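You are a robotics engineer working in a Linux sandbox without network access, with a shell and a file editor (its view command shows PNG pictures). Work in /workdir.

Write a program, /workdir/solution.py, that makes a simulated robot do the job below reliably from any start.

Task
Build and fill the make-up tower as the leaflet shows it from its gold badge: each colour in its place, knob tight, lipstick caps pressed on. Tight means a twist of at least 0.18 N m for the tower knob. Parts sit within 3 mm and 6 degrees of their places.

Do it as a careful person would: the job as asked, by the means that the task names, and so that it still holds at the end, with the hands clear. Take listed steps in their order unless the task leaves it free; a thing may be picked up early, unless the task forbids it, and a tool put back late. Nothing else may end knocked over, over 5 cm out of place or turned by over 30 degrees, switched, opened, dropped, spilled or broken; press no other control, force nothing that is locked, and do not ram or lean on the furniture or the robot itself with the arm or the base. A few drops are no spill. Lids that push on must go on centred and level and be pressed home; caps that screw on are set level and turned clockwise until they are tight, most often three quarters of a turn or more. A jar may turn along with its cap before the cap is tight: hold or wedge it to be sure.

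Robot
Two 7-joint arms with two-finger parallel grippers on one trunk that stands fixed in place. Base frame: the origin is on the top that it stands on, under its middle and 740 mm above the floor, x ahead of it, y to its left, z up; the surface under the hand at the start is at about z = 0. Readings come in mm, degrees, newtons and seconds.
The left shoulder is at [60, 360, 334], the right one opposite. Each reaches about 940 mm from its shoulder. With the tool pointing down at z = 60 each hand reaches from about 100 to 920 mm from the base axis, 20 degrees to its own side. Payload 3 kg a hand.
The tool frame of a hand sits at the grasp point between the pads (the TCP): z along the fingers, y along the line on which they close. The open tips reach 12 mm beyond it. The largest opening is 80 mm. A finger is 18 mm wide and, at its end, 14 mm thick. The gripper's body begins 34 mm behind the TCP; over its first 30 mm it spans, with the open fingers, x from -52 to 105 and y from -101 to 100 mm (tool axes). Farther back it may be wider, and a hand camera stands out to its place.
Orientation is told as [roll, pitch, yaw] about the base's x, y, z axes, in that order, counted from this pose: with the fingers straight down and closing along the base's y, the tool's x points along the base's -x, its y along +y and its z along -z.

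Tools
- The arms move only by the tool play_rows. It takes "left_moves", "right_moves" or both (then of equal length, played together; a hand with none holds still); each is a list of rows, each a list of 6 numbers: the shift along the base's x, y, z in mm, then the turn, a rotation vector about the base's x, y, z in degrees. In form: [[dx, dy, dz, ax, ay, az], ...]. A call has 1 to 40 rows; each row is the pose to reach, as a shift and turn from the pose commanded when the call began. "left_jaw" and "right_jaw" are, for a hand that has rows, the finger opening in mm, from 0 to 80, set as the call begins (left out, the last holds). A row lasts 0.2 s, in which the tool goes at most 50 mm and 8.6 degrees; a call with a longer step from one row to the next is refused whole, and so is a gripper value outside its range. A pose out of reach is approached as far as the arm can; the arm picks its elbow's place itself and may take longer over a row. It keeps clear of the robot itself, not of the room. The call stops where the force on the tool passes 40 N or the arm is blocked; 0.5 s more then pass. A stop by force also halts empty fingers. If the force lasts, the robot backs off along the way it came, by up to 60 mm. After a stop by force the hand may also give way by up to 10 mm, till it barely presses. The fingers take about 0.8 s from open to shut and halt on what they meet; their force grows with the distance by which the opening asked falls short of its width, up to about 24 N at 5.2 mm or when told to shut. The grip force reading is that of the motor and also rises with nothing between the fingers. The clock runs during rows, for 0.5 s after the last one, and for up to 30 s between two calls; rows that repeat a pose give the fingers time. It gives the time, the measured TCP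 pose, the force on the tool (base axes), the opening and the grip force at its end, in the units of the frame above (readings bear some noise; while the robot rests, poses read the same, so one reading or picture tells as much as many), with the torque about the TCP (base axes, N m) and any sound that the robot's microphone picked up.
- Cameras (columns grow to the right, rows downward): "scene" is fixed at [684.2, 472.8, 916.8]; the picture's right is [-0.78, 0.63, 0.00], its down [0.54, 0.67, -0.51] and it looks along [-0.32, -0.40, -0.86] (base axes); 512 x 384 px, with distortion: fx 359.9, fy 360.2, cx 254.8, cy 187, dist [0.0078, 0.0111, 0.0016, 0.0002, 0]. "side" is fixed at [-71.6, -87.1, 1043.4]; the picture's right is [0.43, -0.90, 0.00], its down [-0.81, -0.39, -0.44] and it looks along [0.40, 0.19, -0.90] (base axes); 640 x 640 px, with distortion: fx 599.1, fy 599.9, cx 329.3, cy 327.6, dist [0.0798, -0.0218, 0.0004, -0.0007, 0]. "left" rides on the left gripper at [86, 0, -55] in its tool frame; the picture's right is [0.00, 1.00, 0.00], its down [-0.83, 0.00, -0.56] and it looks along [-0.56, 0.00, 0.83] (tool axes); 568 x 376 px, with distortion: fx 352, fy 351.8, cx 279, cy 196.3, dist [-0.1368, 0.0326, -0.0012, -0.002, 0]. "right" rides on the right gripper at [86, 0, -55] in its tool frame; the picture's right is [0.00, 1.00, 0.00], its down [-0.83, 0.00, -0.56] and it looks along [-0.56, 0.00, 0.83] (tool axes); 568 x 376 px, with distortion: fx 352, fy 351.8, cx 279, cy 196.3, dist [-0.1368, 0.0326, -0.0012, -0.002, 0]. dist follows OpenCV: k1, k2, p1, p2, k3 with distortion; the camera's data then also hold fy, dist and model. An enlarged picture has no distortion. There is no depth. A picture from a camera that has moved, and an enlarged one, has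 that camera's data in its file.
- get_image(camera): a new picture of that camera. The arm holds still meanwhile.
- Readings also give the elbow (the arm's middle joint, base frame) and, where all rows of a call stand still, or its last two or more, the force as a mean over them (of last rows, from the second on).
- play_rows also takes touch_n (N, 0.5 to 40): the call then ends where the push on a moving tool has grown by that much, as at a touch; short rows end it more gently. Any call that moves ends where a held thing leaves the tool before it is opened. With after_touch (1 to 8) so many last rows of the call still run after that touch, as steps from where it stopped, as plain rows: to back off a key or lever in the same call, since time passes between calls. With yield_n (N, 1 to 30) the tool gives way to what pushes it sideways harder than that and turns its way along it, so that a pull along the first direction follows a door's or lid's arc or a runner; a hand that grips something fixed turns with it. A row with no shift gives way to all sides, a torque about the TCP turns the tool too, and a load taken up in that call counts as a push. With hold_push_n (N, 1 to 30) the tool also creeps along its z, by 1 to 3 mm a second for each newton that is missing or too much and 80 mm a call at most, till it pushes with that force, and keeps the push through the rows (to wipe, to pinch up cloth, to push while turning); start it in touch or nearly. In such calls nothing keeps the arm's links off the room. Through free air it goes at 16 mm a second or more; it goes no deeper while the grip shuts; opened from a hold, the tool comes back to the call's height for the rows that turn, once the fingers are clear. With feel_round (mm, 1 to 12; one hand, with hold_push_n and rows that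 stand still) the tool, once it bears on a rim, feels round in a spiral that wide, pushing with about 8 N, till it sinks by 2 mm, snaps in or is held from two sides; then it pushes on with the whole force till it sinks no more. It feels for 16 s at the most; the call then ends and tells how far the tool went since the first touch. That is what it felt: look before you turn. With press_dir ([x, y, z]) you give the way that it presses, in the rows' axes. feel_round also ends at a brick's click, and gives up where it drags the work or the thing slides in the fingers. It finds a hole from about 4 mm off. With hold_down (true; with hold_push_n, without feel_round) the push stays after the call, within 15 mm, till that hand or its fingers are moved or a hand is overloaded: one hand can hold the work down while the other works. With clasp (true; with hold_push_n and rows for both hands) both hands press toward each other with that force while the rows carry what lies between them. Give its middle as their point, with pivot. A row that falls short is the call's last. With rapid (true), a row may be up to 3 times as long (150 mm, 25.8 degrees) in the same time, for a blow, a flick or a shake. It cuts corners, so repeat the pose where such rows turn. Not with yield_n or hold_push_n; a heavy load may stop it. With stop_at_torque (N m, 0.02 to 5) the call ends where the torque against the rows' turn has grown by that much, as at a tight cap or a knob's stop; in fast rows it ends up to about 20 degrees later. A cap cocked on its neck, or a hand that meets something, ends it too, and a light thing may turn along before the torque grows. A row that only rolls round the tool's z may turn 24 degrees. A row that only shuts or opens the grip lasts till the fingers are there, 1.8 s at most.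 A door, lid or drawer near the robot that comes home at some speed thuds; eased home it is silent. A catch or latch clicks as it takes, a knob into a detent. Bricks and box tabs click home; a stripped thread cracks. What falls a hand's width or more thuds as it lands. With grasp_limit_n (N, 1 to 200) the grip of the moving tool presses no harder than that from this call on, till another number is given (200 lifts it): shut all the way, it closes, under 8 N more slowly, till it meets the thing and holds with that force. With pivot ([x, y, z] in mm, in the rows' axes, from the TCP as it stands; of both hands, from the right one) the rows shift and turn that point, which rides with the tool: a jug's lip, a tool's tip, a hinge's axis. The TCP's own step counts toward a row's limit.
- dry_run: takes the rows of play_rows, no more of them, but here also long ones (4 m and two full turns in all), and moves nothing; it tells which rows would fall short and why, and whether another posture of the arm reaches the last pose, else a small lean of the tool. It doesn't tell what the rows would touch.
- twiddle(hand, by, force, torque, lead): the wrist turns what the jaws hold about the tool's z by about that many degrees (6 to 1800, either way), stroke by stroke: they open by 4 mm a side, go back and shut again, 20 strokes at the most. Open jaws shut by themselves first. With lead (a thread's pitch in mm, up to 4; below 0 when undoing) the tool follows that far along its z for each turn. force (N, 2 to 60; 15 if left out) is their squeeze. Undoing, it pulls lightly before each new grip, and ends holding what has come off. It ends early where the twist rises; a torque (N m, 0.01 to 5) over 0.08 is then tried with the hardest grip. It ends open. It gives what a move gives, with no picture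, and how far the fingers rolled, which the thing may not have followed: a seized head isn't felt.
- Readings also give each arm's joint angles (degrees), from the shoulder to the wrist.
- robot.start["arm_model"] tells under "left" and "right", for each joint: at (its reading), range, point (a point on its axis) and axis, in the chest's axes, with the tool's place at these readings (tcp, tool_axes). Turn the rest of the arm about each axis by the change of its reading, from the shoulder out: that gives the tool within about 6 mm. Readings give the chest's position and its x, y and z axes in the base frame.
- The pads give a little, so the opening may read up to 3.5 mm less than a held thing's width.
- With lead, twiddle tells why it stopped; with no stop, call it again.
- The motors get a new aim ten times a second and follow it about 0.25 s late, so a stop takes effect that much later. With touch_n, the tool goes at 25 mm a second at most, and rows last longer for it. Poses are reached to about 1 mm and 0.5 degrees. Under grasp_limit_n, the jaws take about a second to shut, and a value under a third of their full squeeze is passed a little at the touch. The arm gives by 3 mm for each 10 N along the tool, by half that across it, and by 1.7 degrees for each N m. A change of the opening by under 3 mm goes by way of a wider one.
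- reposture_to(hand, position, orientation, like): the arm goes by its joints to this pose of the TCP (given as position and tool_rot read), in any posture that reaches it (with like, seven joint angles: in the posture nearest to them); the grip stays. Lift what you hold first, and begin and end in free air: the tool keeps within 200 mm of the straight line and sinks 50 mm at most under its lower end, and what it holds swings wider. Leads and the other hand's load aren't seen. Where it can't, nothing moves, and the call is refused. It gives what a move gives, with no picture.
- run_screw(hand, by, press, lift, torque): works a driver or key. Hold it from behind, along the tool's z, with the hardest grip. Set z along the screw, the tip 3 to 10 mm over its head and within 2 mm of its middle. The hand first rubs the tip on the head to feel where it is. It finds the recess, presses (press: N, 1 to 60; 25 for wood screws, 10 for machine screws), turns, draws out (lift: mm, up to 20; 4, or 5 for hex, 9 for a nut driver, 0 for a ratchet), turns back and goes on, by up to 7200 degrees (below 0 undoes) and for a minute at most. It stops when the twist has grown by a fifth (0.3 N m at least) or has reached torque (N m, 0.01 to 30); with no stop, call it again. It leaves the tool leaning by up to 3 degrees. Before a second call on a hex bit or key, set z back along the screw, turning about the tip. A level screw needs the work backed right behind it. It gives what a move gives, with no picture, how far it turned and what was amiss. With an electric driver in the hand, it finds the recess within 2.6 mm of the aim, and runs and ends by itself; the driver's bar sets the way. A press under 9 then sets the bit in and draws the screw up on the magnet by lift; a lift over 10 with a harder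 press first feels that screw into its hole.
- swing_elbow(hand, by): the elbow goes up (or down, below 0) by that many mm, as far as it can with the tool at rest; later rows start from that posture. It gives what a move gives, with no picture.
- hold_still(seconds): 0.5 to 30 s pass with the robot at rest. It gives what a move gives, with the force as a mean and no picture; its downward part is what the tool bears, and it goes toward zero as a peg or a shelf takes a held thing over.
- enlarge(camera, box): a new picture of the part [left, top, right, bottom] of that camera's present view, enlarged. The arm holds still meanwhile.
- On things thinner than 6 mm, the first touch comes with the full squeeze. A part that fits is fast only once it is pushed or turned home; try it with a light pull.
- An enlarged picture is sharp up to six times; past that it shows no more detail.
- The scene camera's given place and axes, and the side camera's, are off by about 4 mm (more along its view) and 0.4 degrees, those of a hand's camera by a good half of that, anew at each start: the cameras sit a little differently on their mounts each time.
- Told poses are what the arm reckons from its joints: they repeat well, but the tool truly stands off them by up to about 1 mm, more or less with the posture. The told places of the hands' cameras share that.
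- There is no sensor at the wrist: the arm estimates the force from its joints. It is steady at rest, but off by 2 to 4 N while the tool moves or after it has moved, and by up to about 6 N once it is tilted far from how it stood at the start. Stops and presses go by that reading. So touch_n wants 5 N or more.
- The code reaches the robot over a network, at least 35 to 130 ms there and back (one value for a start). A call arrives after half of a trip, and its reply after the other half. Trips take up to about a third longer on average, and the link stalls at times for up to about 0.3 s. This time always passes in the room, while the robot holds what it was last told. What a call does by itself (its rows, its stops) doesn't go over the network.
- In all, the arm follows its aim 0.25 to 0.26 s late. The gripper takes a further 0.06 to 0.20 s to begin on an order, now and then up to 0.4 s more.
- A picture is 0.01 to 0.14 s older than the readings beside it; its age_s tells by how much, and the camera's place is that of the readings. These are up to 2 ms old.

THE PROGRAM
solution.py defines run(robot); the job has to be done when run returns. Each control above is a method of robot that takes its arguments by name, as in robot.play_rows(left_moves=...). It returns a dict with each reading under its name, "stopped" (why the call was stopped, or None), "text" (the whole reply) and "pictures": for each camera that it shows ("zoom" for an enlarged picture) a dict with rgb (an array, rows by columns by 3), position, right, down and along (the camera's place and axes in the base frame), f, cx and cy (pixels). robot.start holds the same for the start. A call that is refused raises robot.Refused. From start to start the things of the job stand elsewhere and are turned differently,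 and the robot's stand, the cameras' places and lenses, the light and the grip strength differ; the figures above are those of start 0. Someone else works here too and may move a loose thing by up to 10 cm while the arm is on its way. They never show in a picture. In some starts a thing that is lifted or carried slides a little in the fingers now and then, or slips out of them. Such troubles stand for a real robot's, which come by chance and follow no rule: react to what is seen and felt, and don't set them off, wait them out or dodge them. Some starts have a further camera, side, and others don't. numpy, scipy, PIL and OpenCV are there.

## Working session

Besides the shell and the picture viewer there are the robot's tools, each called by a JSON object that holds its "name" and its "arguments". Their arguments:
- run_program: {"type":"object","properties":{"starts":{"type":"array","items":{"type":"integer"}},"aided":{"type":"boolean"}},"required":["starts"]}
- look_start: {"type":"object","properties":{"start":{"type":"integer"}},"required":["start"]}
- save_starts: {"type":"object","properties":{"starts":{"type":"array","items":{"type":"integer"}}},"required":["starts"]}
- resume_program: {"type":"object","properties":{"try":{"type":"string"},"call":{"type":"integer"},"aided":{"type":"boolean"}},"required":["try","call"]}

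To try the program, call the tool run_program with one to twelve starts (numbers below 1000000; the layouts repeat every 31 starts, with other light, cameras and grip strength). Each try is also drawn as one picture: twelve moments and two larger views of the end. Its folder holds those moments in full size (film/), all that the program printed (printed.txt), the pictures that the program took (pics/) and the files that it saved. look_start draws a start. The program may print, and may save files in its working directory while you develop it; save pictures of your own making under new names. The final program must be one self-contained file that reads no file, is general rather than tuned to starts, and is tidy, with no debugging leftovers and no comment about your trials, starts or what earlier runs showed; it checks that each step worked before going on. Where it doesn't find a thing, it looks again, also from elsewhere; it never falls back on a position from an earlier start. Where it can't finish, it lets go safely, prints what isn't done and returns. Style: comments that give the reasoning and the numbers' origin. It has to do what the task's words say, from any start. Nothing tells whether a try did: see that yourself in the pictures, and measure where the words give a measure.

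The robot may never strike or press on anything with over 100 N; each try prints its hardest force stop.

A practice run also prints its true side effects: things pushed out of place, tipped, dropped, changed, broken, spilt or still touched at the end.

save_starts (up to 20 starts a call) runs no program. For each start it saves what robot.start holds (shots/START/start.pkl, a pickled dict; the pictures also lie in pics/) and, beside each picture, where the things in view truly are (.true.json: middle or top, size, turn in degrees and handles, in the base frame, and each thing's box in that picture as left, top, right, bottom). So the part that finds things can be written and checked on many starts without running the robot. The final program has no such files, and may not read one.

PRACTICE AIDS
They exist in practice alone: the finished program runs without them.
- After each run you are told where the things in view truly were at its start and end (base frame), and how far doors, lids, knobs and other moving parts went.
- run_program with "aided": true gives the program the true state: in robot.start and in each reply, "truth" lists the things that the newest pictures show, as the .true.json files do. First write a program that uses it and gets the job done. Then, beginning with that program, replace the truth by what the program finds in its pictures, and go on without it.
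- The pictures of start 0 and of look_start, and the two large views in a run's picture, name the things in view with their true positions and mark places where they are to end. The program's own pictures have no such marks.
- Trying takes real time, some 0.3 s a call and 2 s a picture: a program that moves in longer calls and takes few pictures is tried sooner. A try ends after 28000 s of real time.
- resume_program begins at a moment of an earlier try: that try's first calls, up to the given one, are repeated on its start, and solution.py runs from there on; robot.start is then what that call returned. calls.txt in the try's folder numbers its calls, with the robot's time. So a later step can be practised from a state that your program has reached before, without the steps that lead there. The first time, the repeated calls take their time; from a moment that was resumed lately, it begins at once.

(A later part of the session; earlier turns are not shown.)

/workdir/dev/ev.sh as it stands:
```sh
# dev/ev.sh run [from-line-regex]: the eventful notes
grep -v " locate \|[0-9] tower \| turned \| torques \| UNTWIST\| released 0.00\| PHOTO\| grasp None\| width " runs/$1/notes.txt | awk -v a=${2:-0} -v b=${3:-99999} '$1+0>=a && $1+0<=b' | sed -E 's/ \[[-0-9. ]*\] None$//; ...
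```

```bash
cd /workdir; export OMP_NUM_THREADS=1; W=175 bash dev/ev.sh 032_start39 1038 | grep -v " moved \| DONE" | awk 'NR<=42'; echo; W=175 bash dev/ev.sh 032_start41 28 | grep -v " sits \| moved \| DONE\|examine\|isn't where\|^[0-9]* [a-z]* \[\[" | awk 'NR<=60'; cat runs/0[23]*/notes.txt | grep " pressed " | awk '{k=$3; if(k=="black"||k=="yellow"||k=="green"||k=="blue")k="pot"; a[k]=a[k]" "$4} END{for(k in a)print k,a[k]}' | cut -c1-600
```

```text
1038 FORCED knob [5 3 22]
1040 DROPPED knob <431.7 -39.2 112.7|6.9 s0.2> None None
1040 TROUBLE Lost("the knob isn't where it was")
1051 knob [[0.32 <478.5 13.0 36.0|0.0 s180.0>] [0.29 <292.5 -168.0 0.0|0.3>] [0.20 <293.7 -167.6 36.0|0.2 s180.0>] [0.00 <524.3 -46.7 12.8|160.4 s90.0>]]
1057 examine knob <478.5 13.0 36.0|0.0 s180.0> 2 [<476.8 10.3 0.0|-0.0> <472.8 -13.9 12.8|149.7 s90.0> <485.9 5.1 36.0|-0.0 s180.0>] [0.00 0 0.00]
1065 examine knob <292.5 -168.0 0.0|0.3> 2 [<288.9 -164.7 0.0|0.1> <289.0 -157.0 12.8|2.7 s90.0> <289.0 -165.0 36.0|0.1 s180.0>] [0.42 0.20 0.29]
1065 plan directly knob left <288.9 -164.7 0.0|0.1> 0.00 2.76 1.00 40
1076 TROUBLE Lost("the knob isn't where it was")
1086 knob [[0.55 <517.8 -54.7 36.0|-0.1 s180.0>] [0.46 <530.0 -49.8 12.8|166.7 s90.0>] [0.52 <290.2 -166.3 0.0|0.3>] [0.36 <290.2 -166.2 36.0|0.3 s180.0>]]
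1094 examine knob <517.8 -54.7 36.0|-0.1 s180.0> 2 [<504.2 -59.9 0.0|0.0> <505.7 -43.9 12.8|-0.7 s90.0> <518.7 -62.2 36.0|-0.0 s180.0>] [0.00 0.00 0.28]
1101 examine knob <290.2 -166.3 0.0|0.3> 2 [<289.7 -165.6 0.0|0.1> <289.3 -153.9 12.8|2.5 s90.0> <289.5 -164.8 36.0|0.2 s180.0>] [0.34 0.27 0.31]
1101 plan directly knob left <289.7 -165.6 0.0|0.1> 0.00 2.86 1.00 40
1112 TROUBLE Lost("the knob isn't where it was")
1122 knob [[0.59 <518.4 -55.1 0.0|-0.1>] [0.56 <517.6 -54.6 36.0|-0.0 s180.0>] [0.34 <290.3 -169.3 36.0|0.2 s180.0>] [0.24 <-71.9 -71.2 12.8|-176.8 s90.0>]]
1130 examine knob <518.4 -55.1 0.0|-0.1> 2 [<517.2 -61.3 0.0|0.0> <539.6 -75.1 12.8|-125.4 s90.0> <515.5 -60.5 36.0|-0.0 s180.0>] [0.23 0.13 0.24]
1138 examine knob <290.3 -169.3 36.0|0.2 s180.0> 2 [<289.4 -168.3 0.0|0.2> <288.9 -156.8 12.8|3.0 s90.0> <289.2 -164.4 36.0|0.1 s180.0>] [0.36 0.21 0.31]
1138 plan directly knob left <289.4 -168.3 0.0|0.2> 0.00 2.89 1.00 40
1149 TROUBLE Lost("the knob isn't where it was")
1159 knob [[0.64 <515.5 -48.9 36.0|-0.0 s180.0>] [0.43 <514.3 -38.1 12.8|45.3 s90.0>] [0.54 <518.8 -54.4 0.0|-0.1>] [0.34 <290.3 -171.9 36.0|0.2 s180.0>]]
1167 examine knob <515.5 -48.9 36.0|-0.0 s180.0> 2 [<514.4 -34.5 0.0|0.0> <501.2 -53.1 12.8|141.9 s90.0> <515.8 -62.5 36.0|-0.0 s180.0>] [0.00 0.00 0.23]
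1174 examine knob <290.3 -171.9 36.0|0.2 s180.0> 2 [<289.1 -167.1 0.0|0.1> <288.9 -159.3 12.8|3.8 s90.0> <289.4 -167.1 36.0|0.1 s180.0>] [0.42 0.20 0.31]
1174 plan directly knob left <289.1 -167.1 0.0|0.1> 0.00 2.92 1.00 40
1184 TROUBLE Lost("the knob isn't where it was")
1194 knob [[0.52 <518.8 -54.4 0.0|-0.0>] [0.35 <289.6 -173.8 36.0|0.2 s180.0>] [0.28 <541.7 -34.7 12.8|-21.8 s90.0>] [0.16 <-73.4 -69.9 12.8|179.5 s90.0>]]
1202 examine knob <518.8 -54.4 0.0|-0.0> 2 [<517.2 -61.8 0.0|0.0> <505.4 -75.3 12.8|178.1 s90.0> <515.7 -60.9 36.0|-0.0 s180.0>] [0.23 0 0.24]
1210 examine knob <289.6 -173.8 36.0|0.2 s180.0> 2 [<289.1 -173.0 0.0|0.1> <288.8 -161.6 12.8|3.4 s90.0> <289.0 -171.5 36.0|0.2 s180.0>] [0.36 0.22 0.35]
1210 plan directly knob left <289.1 -173.0 0.0|0.1> 0.00 2.89 1.00 40
1215 TROUBLE Lost("the knob isn't where it was")
1225 knob [[0.36 <289.7 -174.0 36.0|0.3 s180.0>] [0.34 <541.9 -33.6 12.8|-22.5 s90.0>] [0.54 <518.7 -53.2 0.0|-0.1>] [0.51 <518.0 -52.7 36.0|-0.1 s180.0>]]
1231 examine knob <289.7 -174.0 36.0|0.3 s180.0> 2 [<289.0 -173.3 0.0|0.2> <286.1 -146.0 12.8|6.2 s90.0> <288.9 -169.4 36.0|0.1 s180.0>] [0.37 0.19 0.30]
1231 plan directly knob left <289.0 -173.3 0.0|0.2> 0.00 2.89 1.00 40
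1236 TROUBLE Lost("the knob isn't where it was")
1246 knob [[0.36 <289.4 -173.5 36.0|0.4 s180.0>] [0.64 <515.6 -47.2 36.0|-0.0 s180.0>] [0.24 <540.9 -33.6 12.8|-20.3 s90.0>] [0.21 <-72.3 -70.1 12.8|-179.1 s90.0>]]
1252 examine knob <289.4 -173.5 36.0|0.4 s180.0> 2 [<288.3 -170.7 0.0|0.3> <288.5 -161.8 12.8|3.3 s90.0> <288.8 -170.3 36.0|0.1 s180.0>] [0.42 0.20 0.33]
1252 plan directly knob left <288.3 -170.7 0.0|0.3> 0.00 2.92 1.00 40
1263 TROUBLE Lost("the knob isn't where it was")
1273 knob [[0.45 <514.7 -37.0 12.8|41.4 s90.0>] [0.35 <287.4 -167.1 36.0|0.3 s180.0>] [0.64 <515.2 -48.9 36.0|-0.0 s180.0>] [0.22 <-73.2 -72.0 12.8|179.9 s90.0>]]
1281 examine knob <514.7 -37.0 12.8|41.4 s90.0> 2 [<516.6 -54.1 0.0|0.1> <506.1 -61.6 12.8|164.2 s90.0> <516.7 -47.4 36.0|0.0 s180.0>] [0.01 0.00 -0.00]
1288 examine knob <287.4 -167.1 36.0|0.3 s180.0> 2 [<287.2 -166.0 0.0|0.1> <287.2 -158.9 12.8|3.3 s90.0> <287.5 -166.1 36.0|0.1 s180.0>] [0.38 0.20 0.28]
1288 plan directly knob left <287.2 -166.0 0.0|0.1> 0.00 2.94 1.00 40
1298 TROUBLE Lost("the knob isn't where it was")
1308 knob [[0.46 <545.3 -35.5 12.8|-33.7 s90.0>] [0.36 <286.8 -172.7 36.0|0.4 s180.0>] [0.24 <-71.6 -69.6 12.8|-174.3 s90.0>] [0.51 <519.5 -54.1 0.0|-0.0>]]

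33 badge <363.4 -17.2 0.0|6.4> [0.00 0.00 0.30 0.00] 0.65
37 badge <363.1 -17.4 0.0|6.4> [0.00 0.00 0.99 0.00] 0.64
37 CAP FAILED Trouble('no carry')
37 plan directly fin right <224.0 127.8 4.0|90.4> 0.00 3.5 1.10 11
54 down True [0.46 0.30 -0.37 -0.01 0.07 -0.16]
58 plan directly fin right <258.0 128.0 4.0|90.4> 0.00 3.5 1.27 11
69 FORCED fin None
71 DROPPED fin <359.8 300.7 73.9|96.3 s0.1> None None
90 plan directly fin right <326.0 128.4 4.0|90.4> 0.00 3.5 1.27 11
107 down True [0.19 0.53 -0.03 0.18 -0.01 0.25]
111 plan directly fin right <292.0 128.2 4.0|90.4> 0.00 1.01 0.85 17
121 TROUBLE OutOfReach('the right hand has no way there')
127 down False [0.27 0.25 -0.33 -0.11 -0.01 -0.02]
131 plan directly fin right <360.9 299.8 0.0|96.3> 15.0 2.22 2.66 17
146 down True [0.16 0.11 -0.56 0.01 -0.12 0.42]
152 pressed fin 0.58 None
153 plan directly black left <411.1 394.7 0.0|0.2> 22.0 0.89 3.4 53.2
166 FORCED black [35 1 80]
168 DROPPED black <365.4 -59.1 98.9|-128.9 s0.3> None None
204 in tower black [<37.6 37.6 30.5|45.0> <72.0 20.0 56.0|0.0>] 0.79 [<319.2 -55.4 7.5|-128.6 s7.4> <305.3 -59.0 41.9|-175.3 s12.7>] [0.59 0.39]
204 TOWER left 20.0 8.0 <363.7 -18.6 0.0|-173.7> <363.7 -18.6 0.0|-128.7> 0.00
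217 plan directly black left <319.2 -55.4 7.5|-128.6 s7.4> 15.0 7.9 9.3 53.2 [0.11 -0.06 0.99]
257 in tower black [<37.6 37.6 30.5|45.0> <64.0 32.0 48.0|0.0>] 0.40 [<365.0 -69.1 16.9|-83.0 s11.9> <346.1 -72.1 42.4|-129.7 s12.2>] [0.66 0.35]
257 plan directly black left <365.0 -69.1 16.9|-83.0 s11.9> 30.0 11.4 2.85 47.2 [0.24 -0.53 0.81]
272 down True [0.61 0.02 3.1 -0.10 -0.25 0.09]
278 pressed black 4.1 None
279 plan directly black left <369.9 -70.6 18.0|-83.5> 30.0 5.4 2.85 47.2
286 grasp 
321 TROUBLE Lost("the black pot can't be gripped")
346 in tower black [<37.6 37.6 30.5|45.0> <68.0 28.0 44.0|0.0>] 0.45 [<372.8 -73.6 15.9|-84.1 s14.1> <349.4 -67.4 17.9|-121.4 s41.0>] [0.68 0.43]
346 TOWER right 7.9 8.0 <363.8 -17.8 -0.0|-128.5> <363.8 -17.8 -0.0|-83.5> 0.00
360 plan directly black left <372.8 -73.6 15.9|-84.1 s14.1> 22.0 1.38 3.1 53.2 [-0.20 0.14 0.97]
389 TROUBLE Lost("the black pot can't be gripped")
411 plan directly black left <74.4 259.6 0.0|-0.1> 60.0 2.84 2.72 53.2 [0.43 -0.75 0.50]
414 TROUBLE OutOfReach('the left hand has no way there')
414 plan directly black left <74.4 259.6 0.0|-0.1> 60.0 5.3 2.72 53.2 [0.61 -0.61 0.50]
416 TROUBLE OutOfReach('the left hand has no way there')
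416 plan directly black left <74.4 259.6 0.0|-0.1> 45.0 9.4 2.90 53.2 [0.50 -0.50 0.71]
418 TROUBLE OutOfReach('the left hand has no way there')
418 plan directly black left <74.4 259.6 0.0|-0.1> 45.0 9.6 2.90 53.2 [0.35 -0.61 0.71]
420 TROUBLE OutOfReach('the left hand has no way there')
420 plan directly black left <74.4 259.6 0.0|-0.1> 45.0 13.4 2.90 53.2 [0.18 -0.68 0.71]
422 TROUBLE OutOfReach('the left hand has no way there')
431 TROUBLE Lost("the black pot can't be gripped")
459 in tower black [<37.6 37.6 30.5|45.0> <16.0 52.0 40.0|0.0 s0.1>] 0.68 [<408.3 -49.9 11.1|-38.9 s5.9> <423.1 -6.8 11.7|-96.3 s46.8>] [0.68 0.46]
459 plan directly black left <408.3 -49.9 11.1|-38.9 s5.9> 22.0 3.4 3.1 47.2 [0.07 -0.07 0.99]
474 down True [-0.57 0.21 -1.45 -0.07 0.08 -0.18]
478 plan directly yellow right <501.6 -7.5 0.0|0.1> 22.0 0.92 3.5 53.2
494 down True [0.02 0.17 0.20 0.09 0.20 0.13]
498 plan directly green right <221.0 -22.3 0.0|0.4> 22.0 1.13 3.1 53.2
523 plan directly green right <241.4 29.8 0.0|0.8> 22.0 1.19 3.1 53.2
534 FORCED green [-14 5 50]
536 DROPPED green <383.3 28.3 68.7|51.0> None None
557 in tower green [<-37.6 37.6 30.5|135.0> <-48.0 32.0 52.0|0.0 s0.1>] 2.00 [<382.6 27.9 18.7|51.9 s1.8> <382.2 28.3 18.8|-84.1 s1.4>] [0.63 0.63]
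557 plan directly green left <382.6 27.9 18.7|51.9 s1.8> 45.0 16.0 3.3 53.2 [-0.00 0.03 1.00]
564 grasp 
586 in tower green [<-37.6 37.6 30.5|135.0> <-48.0 32.0 52.0|0.0 s0.1>] 2.00 [<378.0 20.8 24.7|45.3 s27.2> <376.1 19.7 26.8|-81.7 s33.9>] [0.37 0.49]
586 TOWER right 8.6 72.0 <363.9 -18.0 -0.1|-83.8 s0.1> <443.9 -78.0 -0.1|-128.8 s0.1> 0.00
602 plan directly green right <376.1 19.7 26.8|-81.7 s33.9> 22.0 1.10 3.1 53.2
629 in tower green [<-37.6 37.6 30.5|135.0> <-44.0 32.0 52.0|0.0 s0.1>] 1.97 [<482.9 -66.7 21.2|1.1 s23.9> <478.6 -54.1 26.8|-127.3 s34.0>] [0.36 0.43]
cap  0.46 0.67 0.64 0.23 0.50 0.39 0.60 0.40 1.30 0.80 0.90 0.59 0.57 0.39 0.59 0.20 0.40 0.30 0.95 0.48 0.08 0.08 0.49 0.31 0.31 -0.74 0.51 0.61 0.56 0.53 -6.1 -6.4 3.3 3.1 3.2 2.75 3.1 3.1 3.1 2.85 2.85 2.95 0.50 0.49 0.28 0.19 0.60 1.00 0.58 0.58 0.60 0.43 0.65 0.21 0.30 0.50 0.10 0.40 1.11 0.96 1.30 0.92 0.67 0.75 0.63 0.22 0.95 0.74 0.73 0.26 0.89 0.71 0.58 0.25 0.25 0.61 0.26 0.45 0.23 0.45 0.42 0.48 0.45 0.30 0.30 0.70 0.60 0.20 0.30 0.58 0.11 0.40 0.38 0.40 0.41 0.90 0.90 0.41 0.34 0.50 0.50 0.60 0.21 0.50 0.10 0.15 0.26 -0.61 -0.48 -5.9 2.33 -0.40
pot  0.44 0.10 0.30 0.10 0.62 0.90 0.31 0.26 -0.00 0.26 0.51 0.42 0.31 0.10 3.6 3.4 3.1 3.1 2.92 2.82 2.92 2.82 2.71 3.0 2.92 4.1 -0.35 -0.09
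fin  -0.01 0.48 0.05 0.18 0.10 0.30 0.38 0.17 0.37 0.20 0.30 0.21 -0.23 -0.12 0.58 0.20 0.19 0.32
tray  -0.22
```

```bash
cd /workdir; ls; ls src dev; wc -l src/*; cat src/a_base.py src/b_parts.py
```

```text
dev
pics
runs
shots
solution.py
src
start0
dev:
__pycache__
blind.py
build.py
calls.py
col.py
common.py
dev
dims.py
ev.sh
f_job_old.py
g1.pkl
g2.pkl
g_job_v1.py
harness.py
k0.py
k1.py
layouts.pkl
lib0.py
log.py
m.png
m2.png
m2.py
m3.py
m4.py
m5.py
meas.py
mk.py
mklay.py
mkstate.py
mock.py
mockall.sh
mont.py
ov.py
rep.py
room.py
runs
see.py
state.pkl
surv.py
survey0.py
t1.py
t10.py
t11.py
t12.py
t13.py
t14.py
t15.py
t16.py
t17.py
t18.py
t19.py
t2.py
t20.py
t21.py
t22.py
t23.py
t24.py
t25.py
t26.py
t27.py
t28.py
t29.py
t3.py
t30.py
t31.py
t32.py
t33.py
t34.py
t35.py
t36.py
t37.py
t38.py
t39.py
t4.py
t40.py
t41.py
t42.py
t43.py
t44.py
t45.py
t46.py
t47.py
t48.py
t49.py
t5.py
t50.py
t51.py
t52.py
t53.py
t54.py
t55.py
t56.py
t57.py
t58.py
t59.py
t6.py
t60.py
t7.py
t8.py
t9.py
tr.py
x1.py
x2.py
x3.py
x4.py
x5.py
x6.py
x7.py
x_drop.py
xc.py

src:
a_base.py
b_parts.py
c_vision.py
d_arm.py
e_rig.py
f_scene.py
g_job.py
   188 src/a_base.py
    65 src/b_parts.py
   440 src/c_vision.py
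   146 src/d_arm.py
   189 src/e_rig.py
   432 src/f_scene.py
   548 src/g_job.py
  2008 total
"""Builds and fills the make-up tower with two arms and their hand cameras."""
import itertools
from collections import namedtuple
from contextlib import suppress
from copy import copy

import cv2
import numpy as np
from scipy.spatial.transform import Rotation

HANDS = ("left", "right")


class Trouble(Exception):
    """A step did not work out; whoever catches it tries again or gives up."""


class OutOfReach(Trouble):
    """A way was turned down before the arm moved."""


class Lost(Trouble):
    """A thing has to be looked for again."""

    def __init__(self, thing, why="isn't where it was"):
        super().__init__(f"the {NAMES.get(thing.kind, thing.kind)} {why}")
        self.thing = thing


# ---------------------------------------------------------------- poses and solids
# Poses are 4 x 4 matrices. Lengths are in mm, angles in degrees.

def shift(x=0.0, y=0.0, z=0.0):
    pose = np.eye(4)
    pose[:3, 3] = x, y, z
    return pose


def turn(x=0.0, y=0.0, z=0.0):
    """The turn by this rotation vector."""
    pose = np.eye(4)
    pose[:3, :3] = Rotation.from_rotvec([x, y, z], degrees=True).as_matrix()
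    return pose


def inverse(pose):
    return np.linalg.inv(pose)


def carried(pose, points):
    """The points, given in the pose's frame, in the outer frame."""
    return np.asarray(points, float) @ pose[:3, :3].T + pose[:3, 3]


def difference(start, goal):
    """Shift and rotation vector from start to goal, in the outer axes."""
    spin = Rotation.from_matrix(goal[:3, :3] @ start[:3, :3].T)
    return np.r_[goal[:3, 3] - start[:3, 3], spin.as_rotvec(degrees=True)]


def nudged(pose, change):
    """The counterpart of difference: the pose after that shift and turn."""
    moved = turn(*change[3:]) @ pose
    moved[:3, 3] = pose[:3, 3] + change[:3]
    return moved


def heading(pose):
    return np.degrees(np.arctan2(pose[1, 0], pose[0, 0]))


def slant(pose):
    """The angle between the pose's z and the vertical."""
    return np.degrees(np.arccos(np.clip(pose[2, 2], -1, 1)))


def upright(pose):
    return shift(*pose[:3, 3]) @ turn(z=heading(pose))


def apart(a, b):
    """The level distance between two poses."""
    return np.linalg.norm(a[:2, 3] - b[:2, 3])


def lies(pose):
    return 45 < slant(pose) < 135


def alike(a, b):
    return apart(a, b) < 8 and abs(slant(a) - slant(b)) < 45


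def unit(vectors):
    return vectors / (np.linalg.norm(vectors, axis=-1, keepdims=True) + 1e-12)


# A box, or a cylinder along its z. A cylinder may have a bore and a rounded upper edge.
Solid = namedtuple("Solid", "pose half paint round bore fillet", defaults=(False, 0.0, 0.0))


def cylinder(radius, low, high, paint=None, x=0.0, y=0.0, bore=0.0, fillet=0.0):
    half = np.array([radius, radius, (high - low) / 2])
    return Solid(shift(x, y, (low + high) / 2), half, paint, True, bore, fillet)


def box(xs, ys, zs, paint=None):
    spans = np.array([xs, ys, zs], float)
    return Solid(shift(*spans.mean(1)), np.abs(spans[:, 1] - spans[:, 0]) / 2, paint)


def placed(pose, solids):
    return [solid._replace(pose=pose @ solid.pose) for solid in solids]


def top(solid):
    return solid.pose[2, 3] + np.abs(solid.pose[2, :3]) @ solid.half


def fourfold(solids):
    return [solid for k in range(4) for solid in placed(turn(z=90 * k), solids)]


def distance(points, solid):
    """From each point to the solid's surface, below zero inside it."""
    local = (points - solid.pose[:3, 3]) @ solid.pose[:3, :3]
    if solid.round:
        radius = np.hypot(local[..., 0], local[..., 1])
        wall = np.maximum(radius - solid.half[0], solid.bore - radius if solid.bore else -np.inf)
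        out = np.stack([wall, np.abs(local[..., 2]) - solid.half[2]], -1)
    else:
        out = np.abs(local) - solid.half
    return np.linalg.norm(np.maximum(out, 0), axis=-1) + np.minimum(out.max(-1), 0)


def clearance(centres, radii, solids, enough=40.0):
    """The least gap between balls (the last but one axis) and solids, up to `enough`."""
    gap = np.full(centres.shape[:-2], enough)
    each = centres.reshape(-1, *centres.shape[-2:])
    low, high = each.min(0) - radii[:, None] - enough, each.max(0) + radii[:, None] + enough
    for solid in solids:
        extent = np.abs(solid.pose[:3, :3]) @ solid.half
        middle = solid.pose[:3, 3]
        near = ((middle + extent > low) & (middle - extent < high)).all(1)
        if near.any():
            gap = np.minimum(gap, (distance(centres[..., near, :], solid) - radii[near]).min(-1))
    return gap


def round_span(start, rays, radius):
    """Where rays enter and leave an endless cylinder about the z axis."""
    square = rays[:, 0] ** 2 + rays[:, 1] ** 2 + 1e-12
    middle = -(rays[:, :2] @ start[:2]) / square
    half = middle ** 2 - (start[:2] @ start[:2] - radius ** 2) / square
    half = np.where(half > 0, np.sqrt(np.abs(half)), -np.inf)
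    return middle - half, middle + half


def cast(origin, rays, solids):
    """For each ray, the number of the first solid that it meets (or -1) and the normal there."""
    depth, which = np.full(len(rays), np.inf), np.full(len(rays), -1)
    normals = np.tile([0.0, 0.0, 1.0], (len(rays), 1))
    for number, solid in enumerate(solids):
        towards = solid.pose[:3, 3] - origin
        along = rays @ towards
        near = np.flatnonzero(towards @ towards - along * np.abs(along) < solid.half @ solid.half)
        if not len(near):
            continue
        start, local = -towards @ solid.pose[:3, :3], rays[near] @ solid.pose[:3, :3] + 1e-12
        enter = (-np.sign(local) * solid.half - start) / local
        leave = (np.sign(local) * solid.half - start) / local
        if solid.round:
            enter[:, 1] = -np.inf
            enter[:, 0], leave[:, 0] = round_span(start, local, solid.half[0])
        face, first, last = enter.argmax(1), enter.max(1), leave.min(1)
        normal = -np.eye(3)[face] * np.sign(local)
        if solid.round:
            inside = np.zeros(len(near), bool)
            if solid.bore:
                opens, closes = round_span(start, local, solid.bore)
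                inside = (opens < first) & (first < closes)
                first = np.where(inside, closes, first)
            outward = unit((start + np.clip(first, 0, 1e4)[:, None] * local) * [1, 1, 0])
            normal = np.where(inside[:, None], -outward, np.where(face[:, None] == 0, outward, normal))
        hit = (0 < first) & (first < last) & (first < depth[near])
        depth[near[hit]], which[near[hit]] = first[hit], number
        normals[near[hit]] = normal[hit] @ solid.pose[:3, :3].T
    return which, normals, depth


# ---------------------------------------------------------------- the things
# Sizes are measured in close pictures. Each thing's frame lies at the middle of its foot.

POTS = ("black", "yellow", "green", "blue")
LIPSTICKS = ("purple", "pink", "orange", "red")
NAMES = {**{colour: colour + " pot" for colour in POTS}, **{colour: colour + " lipstick" for colour in LIPSTICKS}}
FLOOR, DECK = 14.0, 70.0  # the heights on which the fins and pots, and the tray, come to rest
RING, SOCKET, FIN_MIDDLE = 53.2, 40.1, 48.0  # distances from the tower's axis

JAR = [cylinder(15, 0, 3), cylinder(18.8, 3, 23, "white")]  # a pot without its lid; the foot is rounded
SHAPES = {
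    "base": [cylinder(83, 0, FLOOR, "white"), cylinder(87, 1.4, 24.2, "white", bore=83),
             box((-13, 13), (-13, 13), (FLOOR, DECK), "white"), box((-8, 8), (-8, 8), (DECK, 74.6), "white"),
             cylinder(3, 74.6, 90, "gold"),
             *fourfold([cylinder(23, FLOOR, 19, "white", RING / 2 ** 0.5, RING / 2 ** 0.5, bore=20.3),
                        *[box((13, 19), (1.75 * side, 4.75 * side), (FLOOR, 66), "white") for side in (-1, 1)],
                        *[box((76, 83), (1.75 * side, 4.75 * side), (FLOOR, 26), "white") for side in (-1, 1)]])],
    "fin": [box((-34, 34), (-1.5, 1.5), (0, 55), "fin")],
    "tray": [cylinder(57.1, 0.8, 5.6, "white", bore=11.9),
             *fourfold([box((8.35, 12), (-12, 12), (0.8, 5.6), "white"),
                        cylinder(13.9, 5.6, 22, "white", SOCKET, bore=11.3)])],
    "knob": [cylinder(12.5, 0, 3.5, "gold"), cylinder(8, 3.5, 18, "gold"), cylinder(13, 18, 36, "gold", fillet=2.5)],
    "cap": [cylinder(10.3, 0, 37, "gold", fillet=0.5)],
    **{colour: [*JAR, cylinder(19.6, 23, 33, colour, fillet=1.5)] for colour in POTS},
    **{colour: [cylinder(10, 0, 34, colour), cylinder(7.5, 34, 52, "gold"), cylinder(6, 52, 62, colour, fillet=4)]
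       for colour in LIPSTICKS},
    "black": [*JAR, cylinder(19.6, 23, 32.9, "black", fillet=1.5), cylinder(19.6, 32.9, 33, "shine", fillet=1.5)],
    "leaflet": placed(turn(y=-60), [box((0, 300), (-215, 215), (-6, 6))]),
    "fin rack": [box((-25, 25), (-65, 65), (0, 4), "pad"),  # the grooves' floor is in deep shade
                 *[box((-25, 25), (max(y - 14.5, -65), min(y + 14.5, 65)), (4, 16), "dark wood")
                   for y in range(-68, 69, 34)]],
    "wooden rack": [box((-95, 95), (-22, 22), (0, 15), "wood")],
}

# The leaflet's steps in their order. Angles count anticlockwise from the badge, as seen from above.
Seat = namedtuple("Seat", "kind anchor offset")
THREAD = 5.0  # so far over the tray the knob rests on its stud before it is turned
STEPS = [*[Seat("fin", "base", turn(z=angle) @ shift(FIN_MIDDLE, 0, FLOOR)) for angle in (0, 90, 180, 270)],
         *[Seat(colour, "base", turn(z=angle) @ shift(RING, 0, FLOOR))
           for colour, angle in zip(POTS, (45, 225, 135, 315))],
         Seat("tray", "base", shift(z=DECK)), Seat("knob", "tray", shift(z=6 + THREAD)),
         *[Seat(colour, "tray", turn(z=angle) @ shift(SOCKET, 0, 6))
           for colour, angle in zip(LIPSTICKS, (90, 180, 270, 0))],
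         *[Seat("cap", "tray", turn(z=angle) @ shift(SOCKET, 0, 6 + 34)) for angle in (90, 180, 270, 0)]]


def height_of(kind):
    return max(map(top, SHAPES[kind]))


def on_its_side(radius, length):
    return [turn(z=yaw) @ shift(z=radius) @ turn(x=90) @ shift(z=-length / 2) for yaw in range(0, 360, 8)]


def on_its_head(length):
    return [shift(z=length) @ turn(x=180)]


# The further ways in which a thing may rest after a fall. A cap on its head has its upright outline.
FALLEN = {"fin": [on_its_side(1.5, 55)], "cap": [on_its_side(10.3, 37)],
          "knob": [on_its_side(12.8, 36), on_its_head(36)],
          **{colour: [on_its_side(19.2, 33), on_its_head(33)] for colour in POTS},
          **{colour: [on_its_side(10, 62)] for colour in LIPSTICKS}}
```

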